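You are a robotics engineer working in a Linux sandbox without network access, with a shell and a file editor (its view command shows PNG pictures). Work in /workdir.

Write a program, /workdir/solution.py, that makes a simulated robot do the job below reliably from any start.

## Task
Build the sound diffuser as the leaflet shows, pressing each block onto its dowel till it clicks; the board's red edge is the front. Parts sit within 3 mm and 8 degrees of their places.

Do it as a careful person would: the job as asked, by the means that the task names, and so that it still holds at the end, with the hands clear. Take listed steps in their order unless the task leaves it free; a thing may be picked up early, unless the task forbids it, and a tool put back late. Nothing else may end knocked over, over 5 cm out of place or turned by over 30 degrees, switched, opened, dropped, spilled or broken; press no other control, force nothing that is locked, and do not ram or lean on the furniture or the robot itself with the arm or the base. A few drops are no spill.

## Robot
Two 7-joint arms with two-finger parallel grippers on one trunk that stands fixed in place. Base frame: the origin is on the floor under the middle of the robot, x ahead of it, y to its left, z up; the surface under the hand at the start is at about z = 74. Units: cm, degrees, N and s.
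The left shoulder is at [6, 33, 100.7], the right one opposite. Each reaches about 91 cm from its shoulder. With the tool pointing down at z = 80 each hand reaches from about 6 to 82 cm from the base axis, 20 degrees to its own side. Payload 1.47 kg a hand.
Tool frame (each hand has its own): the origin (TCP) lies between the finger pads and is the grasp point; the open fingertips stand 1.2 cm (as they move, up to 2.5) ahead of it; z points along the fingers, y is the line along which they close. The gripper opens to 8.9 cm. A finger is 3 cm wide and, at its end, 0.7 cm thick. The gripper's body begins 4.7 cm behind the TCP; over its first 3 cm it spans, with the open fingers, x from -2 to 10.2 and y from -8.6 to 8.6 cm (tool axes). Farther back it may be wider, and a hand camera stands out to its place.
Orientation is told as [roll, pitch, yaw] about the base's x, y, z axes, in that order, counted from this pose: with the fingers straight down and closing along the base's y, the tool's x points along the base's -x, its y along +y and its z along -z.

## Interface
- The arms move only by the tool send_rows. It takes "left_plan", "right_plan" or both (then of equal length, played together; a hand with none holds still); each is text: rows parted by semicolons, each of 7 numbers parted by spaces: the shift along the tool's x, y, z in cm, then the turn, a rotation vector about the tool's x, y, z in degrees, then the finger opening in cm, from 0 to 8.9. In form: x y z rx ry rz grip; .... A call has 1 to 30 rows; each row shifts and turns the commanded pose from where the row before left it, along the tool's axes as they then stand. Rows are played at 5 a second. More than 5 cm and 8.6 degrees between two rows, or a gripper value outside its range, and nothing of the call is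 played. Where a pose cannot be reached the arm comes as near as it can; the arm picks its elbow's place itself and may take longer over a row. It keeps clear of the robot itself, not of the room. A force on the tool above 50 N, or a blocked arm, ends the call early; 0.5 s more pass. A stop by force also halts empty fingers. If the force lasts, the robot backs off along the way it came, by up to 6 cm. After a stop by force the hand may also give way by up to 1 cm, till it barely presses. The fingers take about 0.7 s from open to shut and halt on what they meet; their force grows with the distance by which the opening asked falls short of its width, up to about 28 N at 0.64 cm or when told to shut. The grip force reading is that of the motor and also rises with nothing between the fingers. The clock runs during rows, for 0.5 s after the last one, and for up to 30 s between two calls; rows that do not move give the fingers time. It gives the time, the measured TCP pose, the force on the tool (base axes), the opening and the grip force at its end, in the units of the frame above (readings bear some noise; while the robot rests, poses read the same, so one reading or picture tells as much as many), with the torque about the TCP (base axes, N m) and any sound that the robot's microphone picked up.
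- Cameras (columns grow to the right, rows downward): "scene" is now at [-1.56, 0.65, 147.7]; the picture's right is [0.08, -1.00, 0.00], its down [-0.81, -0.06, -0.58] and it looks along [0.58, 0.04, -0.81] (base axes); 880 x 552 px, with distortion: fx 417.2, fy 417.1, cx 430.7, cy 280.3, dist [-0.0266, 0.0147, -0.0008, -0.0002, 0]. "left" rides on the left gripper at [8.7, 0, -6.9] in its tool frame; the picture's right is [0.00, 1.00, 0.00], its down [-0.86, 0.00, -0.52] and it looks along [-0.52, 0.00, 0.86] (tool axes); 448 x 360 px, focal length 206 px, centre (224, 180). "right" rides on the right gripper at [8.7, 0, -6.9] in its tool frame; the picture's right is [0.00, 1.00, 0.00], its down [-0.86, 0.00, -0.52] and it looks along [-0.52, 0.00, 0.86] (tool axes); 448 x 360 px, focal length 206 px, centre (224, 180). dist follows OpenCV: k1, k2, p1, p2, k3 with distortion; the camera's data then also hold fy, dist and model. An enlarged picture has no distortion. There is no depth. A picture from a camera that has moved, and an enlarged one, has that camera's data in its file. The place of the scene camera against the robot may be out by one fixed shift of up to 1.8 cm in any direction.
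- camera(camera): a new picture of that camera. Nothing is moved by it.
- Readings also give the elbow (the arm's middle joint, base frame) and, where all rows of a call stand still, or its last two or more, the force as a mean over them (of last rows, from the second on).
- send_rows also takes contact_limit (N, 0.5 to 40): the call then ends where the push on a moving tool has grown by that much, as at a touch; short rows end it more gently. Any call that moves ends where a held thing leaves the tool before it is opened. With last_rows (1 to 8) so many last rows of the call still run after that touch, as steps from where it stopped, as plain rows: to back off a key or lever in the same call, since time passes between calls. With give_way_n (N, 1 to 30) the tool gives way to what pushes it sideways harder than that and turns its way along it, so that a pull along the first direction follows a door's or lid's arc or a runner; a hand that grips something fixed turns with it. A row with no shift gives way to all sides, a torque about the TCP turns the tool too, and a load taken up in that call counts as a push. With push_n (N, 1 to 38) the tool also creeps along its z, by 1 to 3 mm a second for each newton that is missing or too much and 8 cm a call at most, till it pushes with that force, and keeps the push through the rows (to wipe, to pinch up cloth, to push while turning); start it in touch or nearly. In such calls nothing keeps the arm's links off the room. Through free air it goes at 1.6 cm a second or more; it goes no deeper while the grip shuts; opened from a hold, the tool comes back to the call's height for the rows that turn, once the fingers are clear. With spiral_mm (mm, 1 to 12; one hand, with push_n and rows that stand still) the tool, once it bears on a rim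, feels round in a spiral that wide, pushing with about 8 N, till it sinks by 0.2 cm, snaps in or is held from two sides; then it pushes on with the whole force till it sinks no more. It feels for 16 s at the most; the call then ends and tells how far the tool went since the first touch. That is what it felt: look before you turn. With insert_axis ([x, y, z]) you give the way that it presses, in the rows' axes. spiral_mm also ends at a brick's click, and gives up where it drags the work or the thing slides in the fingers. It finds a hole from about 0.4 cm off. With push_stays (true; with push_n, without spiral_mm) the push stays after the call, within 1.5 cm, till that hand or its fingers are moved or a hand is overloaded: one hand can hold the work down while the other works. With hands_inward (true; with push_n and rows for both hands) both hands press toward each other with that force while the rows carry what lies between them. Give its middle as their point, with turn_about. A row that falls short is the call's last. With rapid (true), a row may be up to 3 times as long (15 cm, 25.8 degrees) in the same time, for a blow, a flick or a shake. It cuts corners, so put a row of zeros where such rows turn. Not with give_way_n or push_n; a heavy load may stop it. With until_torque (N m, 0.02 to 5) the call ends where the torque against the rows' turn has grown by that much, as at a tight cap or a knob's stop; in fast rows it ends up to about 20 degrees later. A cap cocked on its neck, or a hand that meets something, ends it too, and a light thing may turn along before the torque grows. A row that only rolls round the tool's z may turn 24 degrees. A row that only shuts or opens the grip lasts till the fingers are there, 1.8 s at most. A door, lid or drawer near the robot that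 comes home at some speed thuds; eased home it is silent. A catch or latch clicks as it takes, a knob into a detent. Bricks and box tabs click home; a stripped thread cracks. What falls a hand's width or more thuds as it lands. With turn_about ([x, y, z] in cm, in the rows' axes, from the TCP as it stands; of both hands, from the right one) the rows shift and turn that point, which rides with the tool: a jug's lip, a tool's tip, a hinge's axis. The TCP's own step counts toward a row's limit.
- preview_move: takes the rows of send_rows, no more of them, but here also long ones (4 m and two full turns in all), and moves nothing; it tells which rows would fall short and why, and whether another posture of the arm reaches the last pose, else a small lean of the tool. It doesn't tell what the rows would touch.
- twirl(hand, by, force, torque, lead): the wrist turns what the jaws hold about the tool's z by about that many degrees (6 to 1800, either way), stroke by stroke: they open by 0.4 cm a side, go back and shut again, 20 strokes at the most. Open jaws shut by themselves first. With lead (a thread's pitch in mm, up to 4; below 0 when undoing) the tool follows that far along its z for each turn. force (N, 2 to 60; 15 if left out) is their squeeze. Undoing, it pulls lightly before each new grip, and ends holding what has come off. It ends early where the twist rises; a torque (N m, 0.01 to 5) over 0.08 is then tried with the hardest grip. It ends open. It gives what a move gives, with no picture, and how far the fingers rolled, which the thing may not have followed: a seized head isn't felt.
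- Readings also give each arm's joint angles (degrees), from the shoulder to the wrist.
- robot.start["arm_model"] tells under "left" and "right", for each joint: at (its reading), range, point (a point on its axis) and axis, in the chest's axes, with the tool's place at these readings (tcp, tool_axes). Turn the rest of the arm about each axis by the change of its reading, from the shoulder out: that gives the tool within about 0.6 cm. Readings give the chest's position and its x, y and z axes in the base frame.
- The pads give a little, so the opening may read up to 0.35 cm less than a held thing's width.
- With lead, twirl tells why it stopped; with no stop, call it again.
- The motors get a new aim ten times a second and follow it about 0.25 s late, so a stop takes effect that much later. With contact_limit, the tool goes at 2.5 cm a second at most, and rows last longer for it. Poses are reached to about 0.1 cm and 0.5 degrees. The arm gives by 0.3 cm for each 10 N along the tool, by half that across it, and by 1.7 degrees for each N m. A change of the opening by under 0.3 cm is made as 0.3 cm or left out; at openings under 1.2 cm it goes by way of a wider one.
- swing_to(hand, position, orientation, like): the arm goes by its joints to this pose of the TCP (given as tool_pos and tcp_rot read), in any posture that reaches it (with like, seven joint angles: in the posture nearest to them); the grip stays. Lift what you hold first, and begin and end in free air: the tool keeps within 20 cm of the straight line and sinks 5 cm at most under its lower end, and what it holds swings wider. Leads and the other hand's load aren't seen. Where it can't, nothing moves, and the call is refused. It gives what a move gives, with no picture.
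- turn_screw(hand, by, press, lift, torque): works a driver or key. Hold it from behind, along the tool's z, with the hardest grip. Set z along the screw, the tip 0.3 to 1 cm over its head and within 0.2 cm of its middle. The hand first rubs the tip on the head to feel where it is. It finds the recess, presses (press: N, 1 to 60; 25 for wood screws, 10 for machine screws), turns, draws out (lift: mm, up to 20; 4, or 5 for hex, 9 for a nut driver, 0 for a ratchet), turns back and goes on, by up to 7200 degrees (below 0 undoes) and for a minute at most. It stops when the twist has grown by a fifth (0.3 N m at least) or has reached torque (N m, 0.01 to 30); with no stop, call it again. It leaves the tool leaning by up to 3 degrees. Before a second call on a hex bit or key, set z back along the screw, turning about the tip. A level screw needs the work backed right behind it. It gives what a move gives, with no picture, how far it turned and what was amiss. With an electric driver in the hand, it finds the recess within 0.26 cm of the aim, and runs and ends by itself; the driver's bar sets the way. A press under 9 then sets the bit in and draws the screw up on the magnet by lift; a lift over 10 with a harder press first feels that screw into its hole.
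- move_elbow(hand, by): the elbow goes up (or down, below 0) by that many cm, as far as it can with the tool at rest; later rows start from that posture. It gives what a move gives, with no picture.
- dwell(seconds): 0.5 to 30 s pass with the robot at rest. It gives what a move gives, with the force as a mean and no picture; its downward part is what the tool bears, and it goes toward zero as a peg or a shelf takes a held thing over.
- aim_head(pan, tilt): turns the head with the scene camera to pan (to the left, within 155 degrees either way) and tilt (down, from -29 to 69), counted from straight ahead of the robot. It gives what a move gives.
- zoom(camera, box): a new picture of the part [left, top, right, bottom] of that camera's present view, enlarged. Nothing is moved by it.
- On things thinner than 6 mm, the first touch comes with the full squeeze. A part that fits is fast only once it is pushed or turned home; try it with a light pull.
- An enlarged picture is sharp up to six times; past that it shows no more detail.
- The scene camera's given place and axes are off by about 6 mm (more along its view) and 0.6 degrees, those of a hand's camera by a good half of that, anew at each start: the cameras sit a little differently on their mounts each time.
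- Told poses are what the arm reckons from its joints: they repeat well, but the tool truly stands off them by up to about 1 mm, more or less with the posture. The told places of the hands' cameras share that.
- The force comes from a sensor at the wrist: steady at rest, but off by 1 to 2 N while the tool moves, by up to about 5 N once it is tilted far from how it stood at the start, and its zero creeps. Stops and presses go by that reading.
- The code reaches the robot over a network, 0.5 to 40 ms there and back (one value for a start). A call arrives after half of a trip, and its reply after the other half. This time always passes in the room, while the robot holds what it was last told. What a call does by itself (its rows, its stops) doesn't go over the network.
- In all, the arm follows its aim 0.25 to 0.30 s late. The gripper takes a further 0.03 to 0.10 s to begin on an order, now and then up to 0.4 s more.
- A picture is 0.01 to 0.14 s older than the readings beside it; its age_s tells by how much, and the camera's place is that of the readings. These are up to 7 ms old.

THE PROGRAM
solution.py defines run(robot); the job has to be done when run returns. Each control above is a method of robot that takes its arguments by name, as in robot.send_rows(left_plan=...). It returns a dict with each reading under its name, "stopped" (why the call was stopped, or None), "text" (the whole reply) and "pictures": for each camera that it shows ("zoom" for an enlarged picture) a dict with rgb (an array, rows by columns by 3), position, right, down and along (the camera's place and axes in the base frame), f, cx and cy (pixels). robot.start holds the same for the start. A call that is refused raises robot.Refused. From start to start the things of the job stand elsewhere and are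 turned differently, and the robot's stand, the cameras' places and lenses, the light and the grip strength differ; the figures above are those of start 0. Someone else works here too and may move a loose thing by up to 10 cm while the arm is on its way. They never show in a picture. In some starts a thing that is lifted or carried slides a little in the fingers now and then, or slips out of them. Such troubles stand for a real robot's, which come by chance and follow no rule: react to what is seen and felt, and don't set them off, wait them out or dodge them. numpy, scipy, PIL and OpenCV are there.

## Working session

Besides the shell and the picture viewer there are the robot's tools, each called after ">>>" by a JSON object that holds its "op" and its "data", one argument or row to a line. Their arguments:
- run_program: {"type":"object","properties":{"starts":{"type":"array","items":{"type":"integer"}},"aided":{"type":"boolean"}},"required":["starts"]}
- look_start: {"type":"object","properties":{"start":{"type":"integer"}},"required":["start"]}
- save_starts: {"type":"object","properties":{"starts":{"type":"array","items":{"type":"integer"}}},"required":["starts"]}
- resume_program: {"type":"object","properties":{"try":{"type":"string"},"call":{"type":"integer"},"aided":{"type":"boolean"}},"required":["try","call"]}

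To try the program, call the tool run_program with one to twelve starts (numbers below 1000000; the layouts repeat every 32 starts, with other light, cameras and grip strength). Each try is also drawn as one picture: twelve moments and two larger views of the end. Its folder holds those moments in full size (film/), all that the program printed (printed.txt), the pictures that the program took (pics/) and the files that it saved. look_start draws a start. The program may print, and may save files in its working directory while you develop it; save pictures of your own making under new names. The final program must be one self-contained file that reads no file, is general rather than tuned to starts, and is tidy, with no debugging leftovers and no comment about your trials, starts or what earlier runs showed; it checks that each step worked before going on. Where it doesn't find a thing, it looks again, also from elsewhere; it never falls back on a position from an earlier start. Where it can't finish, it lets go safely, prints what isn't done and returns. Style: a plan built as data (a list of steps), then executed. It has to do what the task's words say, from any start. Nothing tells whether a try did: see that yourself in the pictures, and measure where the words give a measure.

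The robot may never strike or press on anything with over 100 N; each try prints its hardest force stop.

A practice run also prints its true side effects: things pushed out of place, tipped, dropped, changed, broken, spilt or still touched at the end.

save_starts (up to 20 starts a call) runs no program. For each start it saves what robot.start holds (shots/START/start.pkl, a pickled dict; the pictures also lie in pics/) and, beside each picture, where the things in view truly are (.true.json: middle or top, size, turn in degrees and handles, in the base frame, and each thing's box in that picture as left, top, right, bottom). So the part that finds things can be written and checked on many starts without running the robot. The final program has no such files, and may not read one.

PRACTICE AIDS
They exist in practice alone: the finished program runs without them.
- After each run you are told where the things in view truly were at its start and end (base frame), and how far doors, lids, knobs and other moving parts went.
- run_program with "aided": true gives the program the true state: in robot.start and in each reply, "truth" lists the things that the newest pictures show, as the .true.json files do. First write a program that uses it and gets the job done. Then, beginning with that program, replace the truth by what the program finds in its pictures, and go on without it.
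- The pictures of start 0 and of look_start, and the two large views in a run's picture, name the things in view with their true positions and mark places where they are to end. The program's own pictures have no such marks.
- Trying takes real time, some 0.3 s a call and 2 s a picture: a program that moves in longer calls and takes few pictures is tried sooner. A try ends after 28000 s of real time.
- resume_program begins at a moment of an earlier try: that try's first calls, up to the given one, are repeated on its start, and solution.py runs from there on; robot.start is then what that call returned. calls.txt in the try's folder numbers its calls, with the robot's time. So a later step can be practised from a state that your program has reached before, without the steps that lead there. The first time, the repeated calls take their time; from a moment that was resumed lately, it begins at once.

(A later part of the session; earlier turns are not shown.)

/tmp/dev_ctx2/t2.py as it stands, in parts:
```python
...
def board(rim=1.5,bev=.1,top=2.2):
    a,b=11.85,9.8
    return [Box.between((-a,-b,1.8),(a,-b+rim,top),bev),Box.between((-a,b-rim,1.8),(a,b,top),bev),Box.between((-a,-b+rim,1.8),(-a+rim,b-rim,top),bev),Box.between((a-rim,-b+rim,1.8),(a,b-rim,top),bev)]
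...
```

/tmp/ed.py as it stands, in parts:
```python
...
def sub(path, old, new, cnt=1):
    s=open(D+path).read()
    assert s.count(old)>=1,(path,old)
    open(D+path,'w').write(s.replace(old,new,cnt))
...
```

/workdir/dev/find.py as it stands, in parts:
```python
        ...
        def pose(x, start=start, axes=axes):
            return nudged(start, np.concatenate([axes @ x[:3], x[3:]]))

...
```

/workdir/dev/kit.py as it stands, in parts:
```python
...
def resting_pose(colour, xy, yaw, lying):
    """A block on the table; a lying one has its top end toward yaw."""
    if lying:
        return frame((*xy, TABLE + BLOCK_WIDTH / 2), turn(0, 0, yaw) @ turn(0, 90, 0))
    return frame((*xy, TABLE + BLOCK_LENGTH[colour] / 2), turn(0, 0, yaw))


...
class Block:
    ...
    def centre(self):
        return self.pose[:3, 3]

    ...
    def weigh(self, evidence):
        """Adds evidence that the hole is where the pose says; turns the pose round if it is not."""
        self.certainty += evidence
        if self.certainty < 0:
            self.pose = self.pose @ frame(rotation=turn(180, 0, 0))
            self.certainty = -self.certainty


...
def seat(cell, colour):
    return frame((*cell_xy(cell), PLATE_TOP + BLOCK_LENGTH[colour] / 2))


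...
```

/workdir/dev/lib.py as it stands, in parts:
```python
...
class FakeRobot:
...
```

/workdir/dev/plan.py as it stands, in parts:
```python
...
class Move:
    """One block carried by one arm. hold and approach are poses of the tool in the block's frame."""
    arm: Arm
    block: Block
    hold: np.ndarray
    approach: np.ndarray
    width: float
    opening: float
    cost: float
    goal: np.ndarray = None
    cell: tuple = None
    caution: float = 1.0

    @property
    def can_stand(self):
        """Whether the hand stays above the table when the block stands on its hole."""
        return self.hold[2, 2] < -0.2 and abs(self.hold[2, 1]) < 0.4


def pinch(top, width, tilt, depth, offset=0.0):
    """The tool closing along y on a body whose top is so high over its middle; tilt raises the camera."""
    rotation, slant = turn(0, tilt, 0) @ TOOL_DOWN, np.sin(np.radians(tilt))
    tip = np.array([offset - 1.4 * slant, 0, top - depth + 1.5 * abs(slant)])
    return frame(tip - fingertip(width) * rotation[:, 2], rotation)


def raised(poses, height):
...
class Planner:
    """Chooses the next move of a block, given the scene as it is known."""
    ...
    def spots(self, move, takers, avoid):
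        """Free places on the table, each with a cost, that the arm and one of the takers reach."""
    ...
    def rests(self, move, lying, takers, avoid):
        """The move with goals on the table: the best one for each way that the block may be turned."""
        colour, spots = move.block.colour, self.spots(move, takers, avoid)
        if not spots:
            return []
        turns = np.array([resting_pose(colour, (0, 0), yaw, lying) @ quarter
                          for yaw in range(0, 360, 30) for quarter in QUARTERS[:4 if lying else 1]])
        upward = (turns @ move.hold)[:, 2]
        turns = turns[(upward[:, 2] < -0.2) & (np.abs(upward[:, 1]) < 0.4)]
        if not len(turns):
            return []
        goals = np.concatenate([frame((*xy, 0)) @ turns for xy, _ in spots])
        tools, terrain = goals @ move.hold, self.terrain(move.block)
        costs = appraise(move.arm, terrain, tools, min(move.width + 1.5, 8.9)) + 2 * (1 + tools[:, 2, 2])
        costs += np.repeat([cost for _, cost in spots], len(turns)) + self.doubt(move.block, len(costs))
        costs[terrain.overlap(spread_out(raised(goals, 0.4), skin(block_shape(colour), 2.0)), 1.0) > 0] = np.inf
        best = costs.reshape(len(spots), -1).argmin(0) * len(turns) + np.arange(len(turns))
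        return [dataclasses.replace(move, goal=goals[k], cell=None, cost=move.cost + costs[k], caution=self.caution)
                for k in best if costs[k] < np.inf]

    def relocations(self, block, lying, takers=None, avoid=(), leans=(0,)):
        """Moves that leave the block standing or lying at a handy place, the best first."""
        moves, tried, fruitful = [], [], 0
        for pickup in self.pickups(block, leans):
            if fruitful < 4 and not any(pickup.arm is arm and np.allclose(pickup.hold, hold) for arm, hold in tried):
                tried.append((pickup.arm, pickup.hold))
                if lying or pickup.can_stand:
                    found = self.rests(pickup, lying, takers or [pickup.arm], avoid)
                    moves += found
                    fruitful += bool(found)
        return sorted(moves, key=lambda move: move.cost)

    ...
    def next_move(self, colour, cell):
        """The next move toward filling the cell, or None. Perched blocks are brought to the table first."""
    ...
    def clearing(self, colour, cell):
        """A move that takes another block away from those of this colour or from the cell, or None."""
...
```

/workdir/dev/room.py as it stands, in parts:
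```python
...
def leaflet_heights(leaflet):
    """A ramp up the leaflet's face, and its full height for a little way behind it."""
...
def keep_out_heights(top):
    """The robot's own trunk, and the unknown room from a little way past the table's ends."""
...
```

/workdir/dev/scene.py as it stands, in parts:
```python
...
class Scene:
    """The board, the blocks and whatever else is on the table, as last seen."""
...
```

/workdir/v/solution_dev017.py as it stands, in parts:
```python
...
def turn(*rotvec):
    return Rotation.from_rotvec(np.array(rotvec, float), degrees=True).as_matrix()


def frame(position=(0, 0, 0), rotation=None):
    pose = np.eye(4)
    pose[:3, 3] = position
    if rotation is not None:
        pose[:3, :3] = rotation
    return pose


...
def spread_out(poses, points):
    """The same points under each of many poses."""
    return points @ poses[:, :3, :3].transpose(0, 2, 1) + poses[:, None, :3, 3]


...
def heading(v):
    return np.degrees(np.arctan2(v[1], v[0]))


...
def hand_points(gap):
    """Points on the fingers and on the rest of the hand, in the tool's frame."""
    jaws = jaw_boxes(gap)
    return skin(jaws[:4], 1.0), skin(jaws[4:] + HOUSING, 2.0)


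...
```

```bash
cd /workdir && cat dev/scene.py dev/arm.py && cat dev/t8.py dev/lib.py dev/r4.py
```

```text
# ---------------------------------------------------------------- what is known of the scene

HEAD_AIMS = ((0, 44), (15, 54), (-15, 54), (0, 54))
TABLE_HALVES = [Box.between((27, low, TABLE), (90, high, TABLE + 4)) for low, high in ((-8, 68), (-68, 8))]


def levelled(pose):
    return frame((*pose[:2, 3], TABLE), turn(0, 0, heading(pose[:3, 0])))


class Scene:
    """The board, the blocks and whatever else is on the table, as last seen."""

    def __init__(self, robot):
        self.robot = robot
        self.head = Camera(robot, "scene")
        self.arms = [Arm(robot, side) for side in ("left", "right")]
        self.chance = np.random.default_rng(0)
        self.board, self.leaflet, self.top = None, None, None
        self.pattern, self.placed, self.blocks = {}, {}, []
        self.views, self.mistaken = [], []
        self.fixtures = self.clutter = np.zeros(GRID_SHAPE, np.float32)

    def board_boxes(self):
        return [] if self.board is None else moved([PLATE] + RIM + seated_boxes(self.placed), self.board)

    def loose_boxes(self, without=None):
        return [box for block in self.blocks if block is not without for box in block.boxes()]

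    def boxes(self, without=None):
        return self.board_boxes() + self.loose_boxes(without) + [self.leaflet] * bool(self.leaflet)

    def terrain(self, without=None, caution=1.0, more=()):
        """With less caution, unknown things count as lower."""
        dowels = [] if self.board is None else moved(DOWELS, self.board)
        return Terrain(np.maximum(self.fixtures, caution * self.clutter),
                       self.board_boxes() + dowels + self.loose_boxes(without) + list(more), self.top)

    def wanted(self, colour):
        """How many blocks of the colour are still to be placed."""
        return sum(self.pattern[cell] == colour for cell in self.pattern if cell not in self.placed)

    def missing(self, colour):
        return self.wanted(colour) - sum(block.colour == colour for block in self.blocks)

    def nearest_arms(self, place):
        return sorted(self.arms, key=lambda arm: np.linalg.norm(arm.chain.shoulder - place))

    def sight(self, camera, view, colour):
        """The view, its pixels of the colour, and those of them that belong to nothing known."""
        alike = [box for block in self.blocks if block.colour == colour for box in block.boxes()]
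        alike += moved(seated_boxes({cell: colour for cell in self.placed if self.placed[cell] == colour}), self.board)
        painted = paint_masks(view, camera.grey)[colour]
        return view, painted, opened(painted & ~silhouettes(view, alike + [self.leaflet] + view.blockers, 0.25), 3)

    def persist(self, look):
        """Takes a look; where it fails, turns the head and looks again."""
        for pan, tilt in HEAD_AIMS:
            try:
                return look()
            except Trouble:
                self.robot.aim_head(pan=pan, tilt=tilt)
        return look()

    def overview(self):
        view = self.head.whole()
        self.head.grey = table_colour(view)
        return view, paint_masks(view, self.head.grey)

    def find_board(self, known=None):
        """Finds the board with the head's camera, and from it how that camera sits.

        known is the board's pose as the hands' cameras have measured it.
        """
        view, masks = self.overview()
        rough = spot_board(view, masks, self.placed)
        view = self.head.close_up(surroundings([PLATE.moved(rough)], 3))
        seen, share, _ = fit_board([view], rough, self.placed, (2, 2, 2, 1, 1, 4), (1.5, 1, 0.6, 0.4, 0.25, 0.15, 0.15), tries=12)
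        if share < 0.5:
            raise Trouble("the board is not to be seen")
        true = levelled(seen if known is None else known)
        if apart(true, seen)[0] > 3.5 or apart(true, seen)[1] > 3:
            raise Trouble("the cameras do not agree on the board's place")
        self.head.fix = inverse(view.told) @ true @ inverse(seen) @ view.pose
        self.board = true
        log(f"board {true[:3, 3]} share {share:.2f} headfix {self.head.fix[:3, 3]} {apart(self.head.fix, frame())[1]:.2f}")  #D

    def read_leaflet(self):
        view, masks = self.overview()
        corners = find_leaflet(view, masks)
        if corners is not None:
            view = self.head.close_up(on_plane(view, corners + 0.25 * (corners - corners.mean(0)), TABLE))
            corners = find_leaflet(view, paint_masks(view, self.head.grey))
        pattern = corners is not None and read_pattern(view, self.head.grey, corners)
        if not pattern:
            raise Trouble("the leaflet cannot be read")
        self.pattern, self.leaflet = pattern, leaflet_box(view, corners)
        log("pattern", " ".join("".join(pattern.get((i, j), ".")[0] for i in range(5)) for j in (3, 2, 1, 0)), self.leaflet.pose[:3, 3], self.leaflet.half * 2)  #D

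    def survey(self):
        """Brings everything up to date with the head's camera."""
        whole, masks = self.overview()
        self.views = [self.head.close_up(half.corners()) for half in TABLE_HALVES]
        self.track_board(self.views, whole, masks)
        self.track_blocks(self.views)
        if self.top is None:
            self.top = table_top(whole, masks, self.boxes())
        self.fixtures = np.maximum(leaflet_heights(self.leaflet), keep_out_heights(self.top))
        self.clutter = clutter_heights(whole, masks, self.boxes(), self.top)
        log_scene(self)  #D

    def track_board(self, views, whole, masks):
        for search in (False, True):
            start = spot_board(whole, masks, self.placed) if search else self.board
            pose, share, _ = fit_board(views, start, self.placed, (1, 1, 0, 0, 0, 4), (1, 0.6, 0.35, 0.2),
                                       self.loose_boxes(), 12 if search else 1)
            log(f"  track board share {share:.2f} moved {np.round(apart(pose, self.board), 2)}")  #D
            if share > (0.45 if search else 0.6):
                distance, angle = apart(pose, self.board)
                self.board = pose if distance > 0.6 or angle > 2 else self.board
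                return
        raise Trouble("the board is not to be seen")

    def track_blocks(self, views):
        """Keeps the blocks that are still in place or out of sight, and adds those that are new."""
        masks = [paint_masks(view, self.head.grey) for view in views]
        kept, unseen = [], []
        for block in self.blocks:
            others = self.boxes(block)
            shown, painted, k = max((*paint_cover(view, masks[k], block, others), k) for k, view in enumerate(views))
            if shown < 0.3:
                unseen.append(block)
            elif painted > 0.7:
                pose, share, _ = fit_body([views[k]], block_shape(block.colour), block.pose, (0.6, 0.6, 0, 0, 0, 6),
                                          (0.8, 0.4, 0.25), others)
                block.pose = pose if share > 0.6 and shown > 0.6 else block.pose
                kept.append(block)
        self.blocks = kept
        found = [pair for view, mask in zip(views, masks) for pair in spot_blocks(view, mask, self.boxes())]
        for _, block in sorted(found, key=lambda pair: -pair[0]):
            on_table = self.top is None or on_grid(self.top, block.centre) > -8
            trusted = all(np.linalg.norm(block.centre - place) > 1 for place in self.mistaken)
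            if on_table and trusted and self.has_place_for(block):
                self.blocks.append(block)
        for block in unseen:
            if self.has_place_for(block):
                self.blocks.append(block)

    def distrust(self, block):
        """Forgets a block; what lies at its place has to be measured by a hand's camera."""
        self.blocks.remove(block)
        self.mistaken.append(block.centre)

    def has_place_for(self, block):
        return self.missing(block.colour) > 0 and all(box.distance(block.centre) > 1 for box in self.loose_boxes())

    def examine(self, camera, block, weight):
        """Takes a close look at how a block rests and where its hole is."""
        view, others = camera.close_up(surroundings(block.boxes(), 2)), self.boxes(block)
        if not block.certainty and not block.failures:
            found = spot_blocks(view, paint_masks(view, camera.grey), others, [block.colour])
            near = [other for _, other in found if np.linalg.norm(other.centre - block.centre) < 2.5]
            block.pose = near[0].pose if near else block.pose
        judge_hole(view, block, others, weight)


# ---------------------------------------------------------------- the arms

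JOINT_GIVE = 1e-5 * np.array([0.85, 0.85, 1.2, 1.1, 1.8, 2.0, 1.5])  # rad for each N cm
TOOL_GIVE, TOOL_TWIST = np.array([0.016, 0.016, 0.03]), 0.0165  # cm for each N, degrees for each N cm
JOINT_LOW = np.array([-150, -100, -120, 38, -165, -80, -168])
JOINT_HIGH = np.array([150, 105, 120, 172, 165, 135, 168])
BELOW = unit(np.array([(0, 0, -1)] + [(np.cos(a), np.sin(a), z) for a in np.arange(6) * np.pi / 3 for z in (0, -1)]))


def fingertip(gap):
    """How far the fingertips stand ahead of the TCP."""
    return np.sqrt(5.9 ** 2 - (gap / 2 - 0.7) ** 2) - 3.36


def jaw_boxes(gap):
    """The four boxes of the fingers and the four of their links, in the tool's frame."""
    tip, side = fingertip(gap), gap / 2
    parts = [Box.between((-1.5, side, tip - 0.9), (1.5, side + 0.7, tip)),
             Box.between((-1.5, side, tip - 4.5), (1.5, side + 1.5, tip - 0.9)),
             Box(frame((0, side + 3.0, tip - 6.0), turn(-39, 0, 0)), np.array([0.9, 2.6, 0.6])),
             Box.between((-0.9, 3.0, -10.0), (0.9, min(side + 5.2, 8.8), tip - 7.2))]
    return [box.moved(frame(rotation=turn(0, 0, angle))) for box in parts for angle in (0, 180)]


PALM = Box.between((-2.2, -5.1, -7.6), (2.2, 5.1, -4.6))
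HOUSING = [PALM, Box.between((-3.8, -5.1, -15.5), (3.8, 5.1, -7.6)),
           Box(frame((9.3, 0, -7.9), turn(0, -31, 0)), np.array([1.4, 1.4, 1.3])),
           Box(frame((6.3, 0, -10.3), turn(0, -34, 0)), np.array([3.0, 1.0, 0.6]))]


@functools.lru_cache(maxsize=None)
def hand_points(gap):
    """Points on the fingers and on the rest of the hand, in the tool's frame."""
    jaws = jaw_boxes(gap)
    return skin(jaws[:4], 1.0), skin(jaws[4:] + HOUSING, 2.0)


class Chain:
    """An arm's kinematics, worked out for many postures at once."""

    def __init__(self, start, side):
        model = start["arm_model"][side]
        chest = frame(start["chest position"], np.array(start["chest axes"]).T)
        self.at = np.array(model["at"])
        self.points = apply(chest, model["point"])
        self.axes = unit(np.array(model["axis"]) @ chest[:3, :3].T)
        self.crosses = [np.cross(np.eye(3), axis) for axis in self.axes]
        self.tool = chest @ frame(model["tcp"], Rotation.from_matrix(np.array(model["tool_axes"]).T).as_matrix())
        self.shoulder = self.points[0]

    def forward(self, joints):
        """The tool's poses, and a point and the axis of each joint."""
        angles = np.radians(joints - self.at)[:, :, None, None]
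        rotation, shift = np.tile(np.eye(3), (len(joints), 1, 1)), np.zeros((len(joints), 3))
        points, axes = [], []
        for k, cross in enumerate(self.crosses):
            points.append(rotation @ self.points[k] + shift)
            axes.append(rotation @ self.axes[k])
            rotation = rotation @ (np.eye(3) + np.sin(angles[:, k]) * cross + (1 - np.cos(angles[:, k])) * (cross @ cross))
            shift = points[-1] - rotation @ self.points[k]
        poses = np.tile(np.eye(4), (len(joints), 1, 1))
        poses[:, :3, :3], poses[:, :3, 3] = rotation, shift
        return poses @ self.tool, np.stack(points, 1), np.stack(axes, 1)

    def first_guess(self, poses):
        way = poses[:, :3, 3] - 15 * poses[:, :3, 2] - self.shoulder
        joints = np.tile([0.0, 10, 0, 100, 0, 60, 0], (len(poses), 1))
        joints[:, 0] = np.degrees(np.arctan2(way[:, 1], way[:, 0])) * self.axes[0, 2]
        reached, _, axes = self.forward(joints)
        rest = reached[:, :3, :3].transpose(0, 2, 1) @ poses[:, :3, :3]
        roll = np.arctan2(rest[:, 1, 0] - rest[:, 0, 1], rest[:, 0, 0] + rest[:, 1, 1])
        joints[:, 6] = np.degrees(roll) * (axes[:, 6] * reached[:, :3, 2]).sum(1)
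        return joints

    def solve(self, poses, near=None):
        """Joint angles for the poses with the elbow up, and whether each pose is reached with joints to spare."""
        joints = self.first_guess(poses) if near is None else np.array(near, float)
        for remaining in range(30 if near is None else 14, 0, -1):
            reached, points, axes = self.forward(joints)
            twist = Rotation.from_matrix(poses[:, :3, :3] @ reached[:, :3, :3].transpose(0, 2, 1)).as_rotvec()
            miss = np.hstack([poses[:, :3, 3] - reached[:, :3, 3], 25 * twist])
            slopes = np.concatenate([np.cross(axes, reached[:, None, :3, 3] - points), 25 * axes], 2)
            wish = np.zeros_like(joints)
            wish[:, 2] = -0.3 * np.radians(joints[:, 2]) * (remaining > 8)
            rest = miss[..., None] - slopes.transpose(0, 2, 1) @ wish[..., None]
            pull = np.linalg.solve(slopes.transpose(0, 2, 1) @ slopes + 4 * np.eye(6), rest)
            step = np.degrees(wish + (slopes @ pull)[..., 0])
            joints = joints + step * np.minimum(1, 25 / np.abs(step).max(1, keepdims=True).clip(1e-9))
            joints[:, 3] = joints[:, 3].clip(30, 178)
            joints[:, 6] = (joints[:, 6] + 180) % 360 - 180
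        within = ((joints > JOINT_LOW) & (joints < JOINT_HIGH)).all(1)
        return joints, within & (np.linalg.norm(miss, axis=1) < 0.1)

    def link_points(self, joints):
        """Points on the underside of the forearm and the wrist."""
        poses, points, _ = self.forward(joints)
        elbow, wrist, tool, ahead = points[:, 3], points[:, 5], poses[:, :3, 3], poses[:, :3, 2]
        middles = [wrist + share * (elbow - wrist) for share in (0, 0.12, 0.25, 0.4, 0.6)]
        middles += [tool - back * ahead for back in (18, 22, 26)]
        return (np.stack(middles, 1)[:, :, None] + 5.0 * BELOW).reshape(len(joints), -1, 3)

    def give(self, joints, force, point):
        """The shift and turn by which the tool yields to a force at a point."""
        poses, points, axes = (part[0] for part in self.forward(joints[None]))
        tool, rotation = poses[:3, 3], poses[:3, :3]
        torque = np.cross(point - tool, force)
        slopes = np.hstack([np.cross(axes, tool - points), axes])
        twist = slopes.T @ (JOINT_GIVE * (slopes @ np.concatenate([force, torque])))
        return np.concatenate([twist[:3] + rotation @ (TOOL_GIVE * (force @ rotation)),
                               np.degrees(twist[3:]) + TOOL_TWIST * torque])


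def strain(joints):
    """How awkward postures are: a stretched elbow, a straight wrist, joints near their ends."""
    return (np.maximum(0, 62 - joints[:, 3]) / 20 + np.maximum(0, 15 - np.abs(joints[:, 5])) / 30
            + np.maximum(0, np.abs(joints[:, 6]) - 145) / 25 + np.maximum(0, joints[:, 3] - 155) / 15)


class Camera:
    """A camera, with the correction to its told pose."""

    def __init__(self, robot, name):
        self.robot, self.name = robot, name
        self.fix, self.grey = np.eye(4), None
        self.latest = View(robot.start["pictures"][name])

    def blockers(self):
        return []

    def outlook(self):
        """The geometry of the picture that the camera would take now."""
        self.latest.pose = self.latest.told @ self.fix
        return self.latest

    def whole(self):
        self.latest = View(self.robot.camera(camera=self.name)["pictures"][self.name], self.fix, self.blockers())
        return self.latest

    def close_up(self, points):
        """An enlarged picture that just holds the points."""
        view = self.outlook()
        size = np.array([view.width, view.height])
        uv = np.clip(view.project(points), 0, size)
        span = size * np.clip((np.ptp(uv, axis=0) / size).max(), 1 / 6, 0.9)
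        corner = np.clip((uv.min(0) + uv.max(0) - span) / 2, 0, size - span)
        reply = self.robot.zoom(camera=self.name, box=[int(v) for v in (*corner, *(corner + span))])
        return View(reply["pictures"]["zoom"], self.fix, self.blockers())


class Arm(Camera):
    """An arm with its gripper and its hand camera."""

    def __init__(self, robot, side):
        super().__init__(robot, side)
        self.chain = Chain(robot.start, side)
        self.clicks = 0
        self.held = None
        self.note(robot.start)
        self.aim, self.grip = self.pose, min(self.gap, 8.9)
        self.mount = inverse(self.pose) @ self.latest.told

    def note(self, reply):
        rotation = Rotation.from_euler("xyz", reply[self.name + "_tcp_rot"], degrees=True).as_matrix()
        self.pose = frame(reply[self.name + "_tool_pos"], rotation @ TOOL_DOWN)
        self.joints = np.array(reply[self.name + "_joint angles"])
        self.force = np.array(reply[self.name + "_force"])
        self.torque = np.array(reply[self.name + "_ft_torque"])
        self.gap = reply[self.name + "_finger_gap"]
        self.stopped = reply["stopped"]
        self.clicks += any(line.startswith("heard") and ("snap" in line or "click" in line)
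                           for line in reply["text"].splitlines())
        note_reply(self, reply)  #D

    def blockers(self):
        return moved([Box(box.pose, box.half + 0.12) for box in jaw_boxes(self.gap + 0.3) + [PALM]], self.pose)

    def outlook(self):
        self.latest.told = self.pose @ self.mount
        return super().outlook()

    def rest(self):
        self.note(self.robot.dwell(seconds=0.5))

    def glide(self, *goals, step=2.5, still=0, **options):
        """Moves in straight lines through the goals; tells whether it got there without a stop."""
        rows, at = [], self.aim
        for goal in goals:
            distance, angle = apart(at, goal)
            count = int(max(distance / step, angle / 6)) + 1
            twist = Rotation.from_matrix(at[:3, :3].T @ goal[:3, :3]).as_rotvec(degrees=True) / count
            shift = (goal[:3, 3] - at[:3, 3]) @ at[:3, :3] / count
            rows += [(*(shift @ turn(*(twist * k))), *twist) for k in range(count)]
            at = goal
        rows += [(0,) * 6] * still
        for first in range(0, len(rows), 30):
            plan = ";".join(" ".join(f"{v:.4f}" for v in (*row, self.grip)) for row in rows[first:first + 30])
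            self.note(self.robot.send_rows(**{self.name + "_plan": plan}, **options))
            if self.stopped:
                self.aim = self.pose
                return False
        self.aim = at
        return True

        self.grip = float(np.clip(opening, 0, 8.9))
        self.glide(still=1)

    def swing(self, goal, joints, halvings=3):
        """Moves by the joints; a swing that is refused is cut in two, and a short one is made by rows."""
        angles = Rotation.from_matrix(goal[:3, :3] @ TOOL_DOWN.T).as_euler("xyz", degrees=True)
        try:
            self.note(self.robot.swing_to(hand=self.name, position=goal[:3, 3].tolist(),
                                          orientation=angles.tolist(), like=joints.tolist()))
        except self.robot.Refused as refusal:  #D
            log(f"   refused {halvings} {refusal} from {self.joints} to {joints} {self.pose[:3, 3]} {goal[:3, 3]} turn {apart(self.pose, goal)[1]:.0f}")  #D
        #F except self.robot.Refused:
            if halvings:
                middle = (self.joints + joints) / 2
                self.swing(self.chain.forward(middle[None])[0][0], middle, halvings - 1)
                self.swing(goal, joints, halvings - 1)
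            else:
                self.glide(goal, contact_limit=10)
        distance, angle = apart(self.pose, goal)
        self.aim = goal
        if self.stopped or distance > 0.6 or angle > 3:
            self.aim = self.pose
            raise Trouble(f"the {self.name} arm did not arrive ({self.stopped})")


import pickle,time,os,sys
for f in ('head','geo','vis','kit','find','arm','room','plan'): exec(open(f'dev/{f}.py').read())
np.set_printoptions(precision=1,suppress=True,linewidth=150)
def note_reply(*a):pass
class R: pass
PAT={(i,3-j):{'t':'teal','c':'cream','b':'blue','o':'orange'}[c] for j,r in enumerate('tcbot ob.cb botbc ctcot'.split()) for i,c in enumerate(r) if c!='.'}
class Sc:
    def terrain(s,without=None,caution=1,foreseen=None):
        return Terrain(np.maximum(s.ground,s.cl*caution),moved(RIM+[PLATE]+DOWELS+seated_boxes(foreseen or s.placed),s.board)+[x for b in s.blocks if b is not without for x in b.boxes()])
def tilt(p): return np.degrees(np.arccos(min(1,-p[2,2])))*np.sign(p[2,0]+1e-6)
for n in map(int,sys.argv[1:]):
    L=pickle.load(open(f'v/lay{n}.pkl','rb'));r=R();r.start=pickle.load(open(f'shots/{n}/start.pkl','rb'))
    s=Sc();s.arms=[Arm(r,'left'),Arm(r,'right')];s.board=L['board'];s.top=L['top'];s.cl=L['cl'];s.placed={};s.chance=np.random.default_rng(0)
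    s.ground=np.maximum(leaflet_heights(Box(*L['leaf'])),wall_heights(s.top));s.blocks=[Block(c,p) for c,p in L['blocks']]
    for b in s.blocks:
        t=min(L['truth'],key=lambda t:np.linalg.norm(b.centre-t['centre']))
        if abs(b.pose[2,2])<.7 and np.linalg.norm(b.centre-t['centre'])<2 and np.cos(np.radians(heading(b.pose[:3,2])-t['yaw']))<0:b.weigh(-1)
    out=[];t0=time.time()
    for colour in BLOCK_LENGTH:
        for cell in sorted([c for c in PAT if PAT[c]==colour],key=lambda c:-(s.board@seat(c,colour))[0,3]):
            o=''
            for k in range(6):
                m=Planner(s).next_move(colour,cell)
                if not m: o+='~';m=Planner(s,.4).next_move(colour,cell)
                if not m: o+='#';m=Planner(s).clearing(colour,cell)
                if not m: o+='FAIL';break
                o+='%s%s%.0f/%.0f '%(m.arm.name[0],'I' if m.cell else 'S' if m.goal[2,2]>.9 else 'L',tilt(m.block.pose@m.approach),tilt(m.goal@m.hold))
                if m.cell: s.blocks.remove(m.block);break
                m.block.pose=m.goal
            s.placed[cell]=colour;out.append(colour[0]+':'+o)
    print(n,'%.0fs'%(time.time()-t0),'|'.join(out))
import pickle,os,glob,sys,time
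for f in ('head','geo','vis','kit','find','arm','room','plan','scene','act'): exec(open(f'/workdir/dev/{f}.py').read())
import zlib
np.set_printoptions(precision=2,suppress=True,linewidth=170)
def log(*a): print(*a)
def note_reply(*a): pass
def log_scene(s): pass
def dump(*a): pass
def cams(run):
    out={}
    with open(f'runs/{run}/cams.pkl','rb') as f:
        while 1:
            try: c=pickle.load(f)
            except EOFError: return out
            out[c[0]]=c
def picfiles(run): return sorted(glob.glob(f'runs/{run}/pics/*.png'))
def state(run,call):
    k=max(int(f.split('ck')[-1][:-4]) for f in glob.glob(f'runs/{run}/ck*.bin') if int(f.split('ck')[-1][:-4])<=call)
    return pickle.loads(zlib.decompress(open(f'runs/{run}/ck{k}.bin','rb').read()))
def draw(im,view,boxes,col,others=()):
    p,_=visible_edges(view,boxes,others,0.15)
    for u in view.project(p): cv2.circle(im,tuple(np.round(u*8).astype(int)),4,col,-1,shift=3)
def pics(run):
    """call -> (picture dict, reply, camera name, file)"""
    C=cams(run);F=[f for f in picfiles(run) if not f.split('/')[-1].startswith('000')];F.sort(key=lambda f:int(f.split('/')[-1].split('_')[0]))
    class L(dict):
        def __missing__(s,k):
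            f=F[list(C).index(k)];c=C[k];return dict(c[3],rgb=cv2.imread(f)[...,::-1].copy()),c[4],c[2],f
    return L()
class FakeRobot:
    def __init__(s,n): s.start=pickle.load(open(f'shots/{n%32}/start.pkl','rb'))
def hand_view(run,call,P=None,gap=4.0):
    p,r,name,f=(P or pics(run))[call];st=state(run,call);arm=Arm(FakeRobot(int(run.split('start')[1])),name);arm.pose=View(p).told@inverse(arm.mount);arm.gap=gap
    arm.fix,arm.grey=st['cams'][1 if name=='left' else 2]
    return arm,View(p,arm.fix,arm.blockers()),st
def dumps(run,kind):
    out=[]
    with open(f'runs/{run}/dump.pkl','rb') as f:
        while 1:
            try: c=pickle.load(f)
            except EOFError: return out
            if c[0]==kind: out.append(c[1:])
def hold_cases(pattern):
    for run in sorted(glob.glob('runs/'+pattern)):
        run=run[5:];P=pics(run)
        for call,colour,name,pose,gap,exp,held,best in dumps(run,'hold'):
            yield run,call,colour,pose,gap,exp,held,(lambda run=run,call=call,P=P,gap=gap:hand_view(run,call,P,gap))
def bright(view,g=0.6): return np.clip(255*(view.rgb[...,::-1]/255.)**g,0,255).astype(np.uint8).copy()
def grid(ims,cols,scale,out='v/m.png'):
    ims=[cv2.resize(i,(int(448*scale),int(360*scale)),interpolation=cv2.INTER_AREA) for i in ims];ims+=[ims[0]*0]*(-len(ims)%cols)
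    cv2.imwrite(out,np.vstack([np.hstack(ims[k:k+cols]) for k in range(0,len(ims),cols)]))
def load_scene(run,call):
    s=Scene(FakeRobot(int(run.split('start')[1])));d=state(run,call)
    s.board, s.leaflet, s.pattern, s.placed, s.top = d["board"], Box(*d["leaflet"]), d["pattern"], d["placed"], d["top"].astype(np.float32)
    s.blocks = [Block(*b) for b in d["blocks"]];s.clutter = d["clutter"].astype(np.float32)
    s.fixtures = np.maximum(leaflet_heights(s.leaflet), keep_out_heights(s.top))
    for c, (fix, grey) in zip([s.head] + s.arms, d["cams"]): c.fix, c.grey = fix, grey
    return s
exec(open('dev/lib.py').read())
s=load_scene('017_start11',1356);p=Planner(s,1);b=s.blocks[0]
P=p.pickups(b);print(len(P),[(m.arm.name[0],round(np.degrees(np.arccos(-(b.pose@m.hold)[2,2]))),round(m.cost,1)) for m in P[:60]])
print([len(p.rests(m,True,[m.arm],())) for m in P[:60]])
L=p.relocations(b,True);print(len(L))
```

```bash
cd /workdir && cat > dev/t8.py <<'EOF'
exec(open('dev/lib.py').read())
np.set_printoptions(precision=1,suppress=True,linewidth=150)
PAT={(i,3-j):{'t':'teal','c':'cream','b':'blue','o':'orange'}[c] for j,r in enumerate('tcbot ob.cb botbc ctcot'.split()) for i,c in enumerate(r) if c!='.'}
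def tilt(p): return np.degrees(np.arccos(min(1,-p[2,2])))*np.sign(p[2,0]+1e-6)
flip='flip' in sys.argv
for n in map(int,[a for a in sys.argv[1:] if a!='flip']):
    L=pickle.load(open(f'v/lay{n}.pkl','rb'))
    s=Scene(FakeRobot(n));s.board=L['board'];s.top=L['top'];s.clutter=L['cl'];s.pattern=PAT;s.leaflet=Box(*L['leaf'])
    s.fixtures=np.maximum(leaflet_heights(s.leaflet),keep_out_heights(s.top));s.blocks=[Block(c,p) for c,p in L['blocks']]
    for b in s.blocks:
        t=min(L['truth'],key=lambda t:np.linalg.norm(b.centre-t['centre']))
        if abs(b.pose[2,2])<.7 and np.linalg.norm(b.centre-t['centre'])<2 and np.cos(np.radians(heading(b.pose[:3,2])-t['yaw']))<0:b.weigh(-1)
    if flip:
        for c in BLOCK_LENGTH:
            bs=[b for b in s.blocks if b.colour==c]
            b=bs[0];b.pose=resting_pose(c,b.centre[:2],heading(b.pose[:3,0]+b.pose[:3,2]),False)@frame(rotation=turn(180,0,0))
            b=bs[1];b.pose=resting_pose(c,b.centre[:2],heading(b.pose[:3,0]+b.pose[:3,2]),True)
    out=[];t0=time.time();worst=0
    for colour in BLOCK_LENGTH:
        for cell in sorted([c for c in PAT if PAT[c]==colour],key=lambda c:-(s.board@seat(c,colour))[0,3]):
            o=''
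            for k in range(6):
                t1=time.time()
                m=Planner(s,1).next_move(colour,cell)
                if not m: o+='~';m=Planner(s,.4).next_move(colour,cell)
                if not m: o+='#';m=Planner(s,.4).clearing(colour,cell)
                worst=max(worst,time.time()-t1)
                if not m: o+='FAIL';break
                o+='%s%s%.0f/%.0f '%(m.arm.name[0],'I' if m.cell else 'S' if m.goal[2,2]>.9 else 'L',tilt(m.block.pose@m.approach),tilt(m.goal@m.hold))
                if m.cell: s.blocks.remove(m.block);break
                m.block.pose=m.goal
            s.placed[cell]=colour;out.append(colour[0]+':'+o)
    print(n,'%.0fs worst %.0f'%(time.time()-t0,worst),'|'.join(out),flush=True)
EOF
(timeout 560 python dev/t8.py 0 1 2 > v/o1.txt 2>&1 &) ; timeout 560 python dev/t8.py flip 0 3 6 11 > v/o2.txt 2>&1; cat v/o1.txt v/o2.txt
```

```text
0 15s worst 1 c:lI12/12 |c:lI0/0 |c:lI0/0 |c:lI0/0 |c:lI0/0 |o:rS-30/60 lI12/12 |o:rS-30/60 lI0/0 |o:rS-30/60 lI0/0 |o:rS45/-45 rI0/0 |t:lS-15/75 lI24/24 |t:lS-30/60 lI12/12 |t:lS-30/60 lI0/0 |t:lS60/-30 lI0/0 |t:lS-30/60 lI0/0 |b:lS-30/60 lI12/12 |b:lS-30/60 lI12/12 |b:rS45/-45 rI24/24 |b:rS60/-30 lI0/0 |b:rS45/-45 rI0/0 
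1 14s worst 1 c:lI0/0 |c:lI0/0 |c:lI0/0 |c:lI0/0 |c:lI12/12 |o:rI0/0 |o:rI0/0 |o:rS-15/75 rI0/0 |o:rS45/-45 rI0/0 |t:rS-30/60 rI0/0 |t:rS-30/60 rI0/0 |t:lS-30/60 lI0/0 |t:lS60/-30 lI0/0 |t:rS-15/75 lI0/0 |b:rS-30/60 rI0/0 |b:rS45/-45 rI0/0 |b:rS-15/75 rI0/0 |b:rS45/-45 rI0/0 |b:rS45/-45 rI0/0 
2 17s worst 2 c:lI24/24 |c:lI12/12 |c:lI12/12 |c:lI0/0 |c:lI0/0 |o:rS45/-45 rI12/12 |o:rS45/-45 rI24/24 |o:rS45/-45 rI12/12 |o:rS60/-30 rI0/0 |t:rS-30/60 lI12/12 |t:lS-30/60 rI24/24 |t:lS-30/60 lI12/12 |t:lS-30/60 lI0/0 |t:lL45/45 lS60/-30 lI12/12 |b:lS45/-45 lI24/24 |b:rS30/-60 lI12/12 |b:lS60/-30 rI12/12 |b:rS-15/75 lI0/0 |b:rS-30/60 rI0/0 
```

```bash
cd /workdir && cat v/o2.txt; ps aux | grep t8 | head; timeout 60 python -X faulthandler -c "
import faulthandler,sys;faulthandler.dump_traceback_later(40,exit=True)
sys.argv=['x','flip','0'];exec(open('dev/t8.py').read())" 2>&1 | tail -20
```

```text
agent     5014  0.0  0.0   4320  2644 ?        S    20:23   0:00 grep t8
Timeout (0:00:40)!
Thread 0x00007f84588a9780 (most recent call first):
  File "<string>", line 59 in forward
  File "<string>", line 79 in solve
  File "<string>", line 53 in appraise
  File "<string>", line 144 in pickups
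  File "<string>", line 192 in relocations
  File "<string>", line 211 in standing
  File "<string>", line 248 in with_sequel
  File "<string>", line 215 in fetching
  File "<string>", line 232 in <genexpr>
  File "<string>", line 233 in next_move
  File "<string>", line 25 in <module>
  File "<string>", line 3 in <module>
```

```bash
cd /workdir && sed -n 62,95p dev/plan.py; cat > dev/r7.py <<'EOF'
exec(open('dev/lib.py').read())
PAT={(i,3-j):{'t':'teal','c':'cream','b':'blue','o':'orange'}[c] for j,r in enumerate('tcbot ob.cb botbc ctcot'.split()) for i,c in enumerate(r) if c!='.'}
def tilt(p): return np.degrees(np.arccos(min(1,-p[2,2])))*np.sign(p[2,0]+1e-6)
n=0;L=pickle.load(open(f'v/lay{n}.pkl','rb'))
for colour in sys.argv[1:] or BLOCK_LENGTH:
  for how in ('lying','upside'):
    s=Scene(FakeRobot(n));s.board=L['board'];s.top=L['top'];s.clutter=L['cl'];s.pattern=PAT;s.leaflet=Box(*L['leaf'])
    s.fixtures=np.maximum(leaflet_heights(s.leaflet),keep_out_heights(s.top));s.blocks=[Block(c,p) for c,p in L['blocks']]
    b=[b for b in s.blocks if b.colour==colour][0];s.blocks=[b]
    b.pose=resting_pose(colour,b.centre[:2],20,True) if how=='lying' else resting_pose(colour,b.centre[:2],20,False)@frame(rotation=turn(180,0,0))
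    cell=[c for c in PAT if PAT[c]==colour][0];o=''
    for k in range(5):
        t1=time.time();m=Planner(s,1).next_move(colour,cell)
        if not m:o+='FAIL %.0fs'%(time.time()-t1);break
        o+='%s%s%.0f/%.0f w%.1f %.0fs '%(m.arm.name[0],'I' if m.cell else 'S' if m.goal[2,2]>.9 else 'L',tilt(m.block.pose@m.approach),tilt(m.goal@m.hold),m.width,time.time()-t1)
        if m.cell:break
        m.block.pose=m.goal
    print(colour,how,o,flush=True)
EOF
(timeout 300 python dev/r7.py cream > v/o1.txt 2>&1 &); timeout 300 python dev/r7.py orange teal blue; cat v/o1.txt
```

```text
    return points + np.multiply.outer(height, UP)[..., None, :]


def upright_frames(block):
    """The block's four frames that have z up, each with its half sizes along x, y and z."""
    half, z = block_shape(block.colour)[0].half, np.round(block.up @ block.pose[:3, :3])
    x = np.roll(np.abs(z), 1)
    frames = [frame(rotation=np.stack([x, np.cross(z, x), z], 1)) @ quarter for quarter in QUARTERS]
    return [(local, half @ np.abs(local[:3, :3])) for local in frames]


def carrying_grasps(block, leans):
    """Ways to take a block off its rest, as (hold, approach, width, spare opening, cost)."""
    grasps = []
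    for local, (long, wide, high) in upright_frames(block):
        if wide > 3.8:
            continue
        offsets = (0, -0.45 * (long - 2), 0.45 * (long - 2)) if long > 3 else (0, -0.8, 0.8)
        deepest = min(2 * high - 0.8, 3.2)
        depths = {deepest, min(deepest, 2.1), 1.3} if block.perched else {deepest}
        for tilt, offset, lean, spare, depth in itertools.product(range(-60, 61, 15), offsets, leans, (1.7, 1.0), depths):
            tool = pinch(high, 2 * wide, tilt, depth - abs(lean) / 22, offset)
            if Box(frame(), np.array([long, wide, high])).distance(apply(tool, hand_points(4.0)[1])).min() < 0.5:
                continue
            cost = (abs(tilt) / 120 + abs(offset) / 5 + abs(lean) / 8 + (1.7 - spare) + 0.5 * (deepest - depth)
                    + 0.5 * (abs(2 * wide - BLOCK_WIDTH) > 0.1))
            grasps.append((local @ tool, local @ frame(rotation=turn(lean, 0, 0)) @ tool, 2 * wide,
                           spare + abs(lean) / 20, cost))
    return grasps


class Planner:
    """Chooses the next move of a block, given the scene as it is known."""

orange lying rL15/15 w4.0 2s rS-30/60 w4.0 1s lI0/0 w4.0 0s 
orange upside rL60/-30 w4.0 3s rS-30/60 w4.0 1s lI0/0 w4.0 0s 
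teal lying lS-30/60 w4.0 1s lI0/0 w4.0 0s 
teal upside lL-30/60 w4.0 3s lS-30/60 w4.0 1s lI0/0 w4.0 0s 
blue lying rS-30/60 w4.0 1s lI0/0 w4.0 0s 
blue upside rL-15/75 w4.0 3s rS45/-45 w4.0 1s lI0/0 w4.0 0s 
```

```bash
cd /workdir && cat > /tmp/e.py <<'EOF'
exec(open('dev/ed.py').read())
sub('plan','''    caution: float = 1.0

    @property
    def can_stand(self):
        """Whether the hand stays above the table when the block stands on its hole."""
        return self.hold[2, 2] < -0.2 and abs(self.hold[2, 1]) < 0.4
''','''    caution: float = 1.0

    def turns(self, lying):
        """The ways that the block can rest on the table with the hand on it and above the table."""
        turns = resting_turns(self.block.colour, lying)
        tools = turns @ self.hold
        lowest = spread_out(tools, hand_points(round(self.width, 1))[0])[..., 2].min(1)
        return turns[(tools[:, 2, 2] < -0.2) & (np.abs(tools[:, 2, 1]) < 0.4) & (lowest > TABLE + 0.3)]


@functools.lru_cache(maxsize=None)
def resting_turns(colour, lying):
    return np.array([resting_pose(colour, (0, 0), yaw, lying) @ quarter
                     for yaw in range(0, 360, 30) for quarter in QUARTERS[:4 if lying else 1]])
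''')
sub('plan','''        offsets = (0, -0.45 * (long - 2), 0.45 * (long - 2)) if long > 3 else (0, -0.8, 0.8)
        deepest = min(2 * high - 0.8, 3.2)
        depths = {deepest, min(deepest, 2.1), 1.3} if block.perched else {deepest}
        for tilt, offset, lean, spare, depth in itertools.product(range(-60, 61, 15), offsets, leans, (1.7, 1.0), depths):
''','''        deepest = min(2 * high - 0.8, 3.2)
        depths = {deepest, min(deepest, 2.1), 1.3} if block.perched else {deepest}
        slants = [(tilt, offset) for tilt in range(-60, 61, 15) for offset in grasp_offsets(long, tilt)]
        for (tilt, offset), lean, spare, depth in itertools.product(slants, leans, (1.7, 1.0), depths):
''')
sub('plan','''def carrying_grasps(block, leans):''','''def grasp_offsets(half, tilt):
    """Places along a block for the fingers; a short one also has the place where they just keep within its end."""
    if half > 3:
        return 0, -0.45 * (half - 2), 0.45 * (half - 2)
    within = 1.4 * abs(np.sin(np.radians(tilt))) + 1.5 * np.cos(np.radians(tilt)) + 0.6 - half
    return {0, np.sign(tilt) * max(within, 0)}


def carrying_grasps(block, leans):''')
sub('plan','''        colour, spots = move.block.colour, self.spots(move, takers, avoid)
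        if not spots:
            return []
        turns = np.array([resting_pose(colour, (0, 0), yaw, lying) @ quarter
                          for yaw in range(0, 360, 30) for quarter in QUARTERS[:4 if lying else 1]])
        upward = (turns @ move.hold)[:, 2]
        turns = turns[(upward[:, 2] < -0.2) & (np.abs(upward[:, 1]) < 0.4)]
        if not len(turns):
            return []
''','''        colour, turns, spots = move.block.colour, move.turns(lying), self.spots(move, takers, avoid)
        if not spots or not len(turns):
            return []
''')
sub('plan','''            if fruitful < 4 and not any(pickup.arm is arm and np.allclose(pickup.hold, hold) for arm, hold in tried):
                tried.append((pickup.arm, pickup.hold))
                if lying or pickup.can_stand:
                    found = self.rests(pickup, lying, takers or [pickup.arm], avoid)
                    moves += found
                    fruitful += bool(found)
''','''            if fruitful == 4 or len(tried) == 16:
                break
            novel = not any(pickup.arm is arm and np.allclose(pickup.hold, hold) for arm, hold in tried)
            if novel and len(pickup.turns(lying)):
                tried.append((pickup.arm, pickup.hold))
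                found = self.rests(pickup, lying, takers or [pickup.arm], avoid)
                moves += found
                fruitful += bool(found)
''')
EOF
python /tmp/e.py; cat dev/ed.py; grep -n can_stand dev/*.py; (timeout 200 python dev/r7.py cream > v/o1.txt 2>&1 &); timeout 200 python dev/r7.py orange teal blue; sleep 20; cat v/o1.txt
```

```text
D='/workdir/dev/'
def sub(path, old, new, cnt=1):
    s=open(D+path).read()
    assert s.count(old)>=1,(path,old)
    open(D+path,'w').write(s.replace(old,new,cnt))
def between(path, a, b, new):
    """replace from the start of a up to (not including) b"""
    s=open(D+path).read()
    i=s.index(a); j=s.index(b,i+1) if b else len(s)
    open(D+path,'w').write(s[:i]+new+s[j:])
dev/plan.py:25:    def can_stand(self):
dev/plan.py:195:                if lying or pickup.can_stand:
orange lying rL15/15 w4.0 3s rS-30/60 w4.0 1s lI0/0 w4.0 0s 
orange upside rL60/-30 w4.0 3s rS-30/60 w4.0 1s lI0/0 w4.0 0s 
teal lying lS-30/60 w4.0 1s lI0/0 w4.0 0s 
teal upside lL-30/60 w4.0 3s lS-30/60 w4.0 1s lI0/0 w4.0 0s 
blue lying rS-30/60 w4.0 1s lI0/0 w4.0 0s 
blue upside rL-15/75 w4.0 4s rS45/-45 w4.0 1s lI0/0 w4.0 0s 
cream lying FAIL 32s
cream upside FAIL 26sTraceback (most recent call last):
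  File "/tmp/e.py", line 2, in <module>
    sub('plan','''    caution: float = 1.0
    ~~~^^^^^^^^^^^^^^^^^^^^^^^^^^^^^^^^^^^
    
    
    ...<17 lines>...
                         for yaw in range(0, 360, 30) for quarter in QUARTERS[:4 if lying else 1]])
                         ^^^^^^^^^^^^^^^^^^^^^^^^^^^^^^^^^^^^^^^^^^^^^^^^^^^^^^^^^^^^^^^^^^^^^^^^^^
    ''')
    ^^^^
  File "<string>", line 3, in sub
FileNotFoundError: [Errno 2] No such file or directory: '/workdir/dev/plan'
```

```bash
cd /workdir && sed -i "s/sub('plan',/sub('plan.py',/" /tmp/e.py && python /tmp/e.py && (timeout 200 python dev/r7.py cream > v/o1.txt 2>&1 &); timeout 200 python dev/r7.py orange teal blue; sleep 10; cat v/o1.txt
```

```text
orange lying rL30/30 w5.0 4s rS60/-30 w4.0 1s lI0/0 w4.0 0s 
orange upside rL60/-30 w4.0 3s rS60/-30 w4.0 1s lI0/0 w4.0 0s 
teal lying lS-30/60 w4.0 1s lI0/0 w4.0 0s 
teal upside lL-30/60 w4.0 3s lS-30/60 w4.0 1s lI0/0 w4.0 0s 
blue lying rS-30/60 w4.0 1s lI0/0 w4.0 0s 
blue upside rL-15/75 w4.0 3s rS45/-45 w4.0 1s lI0/0 w4.0 0s 
cream lying lS-15/75 cream upside FAIL 30s

cream upside rL-15/75 w4.0 4s rS-30/60 w4.0 1s lI0/0 w4.0 0s 
```

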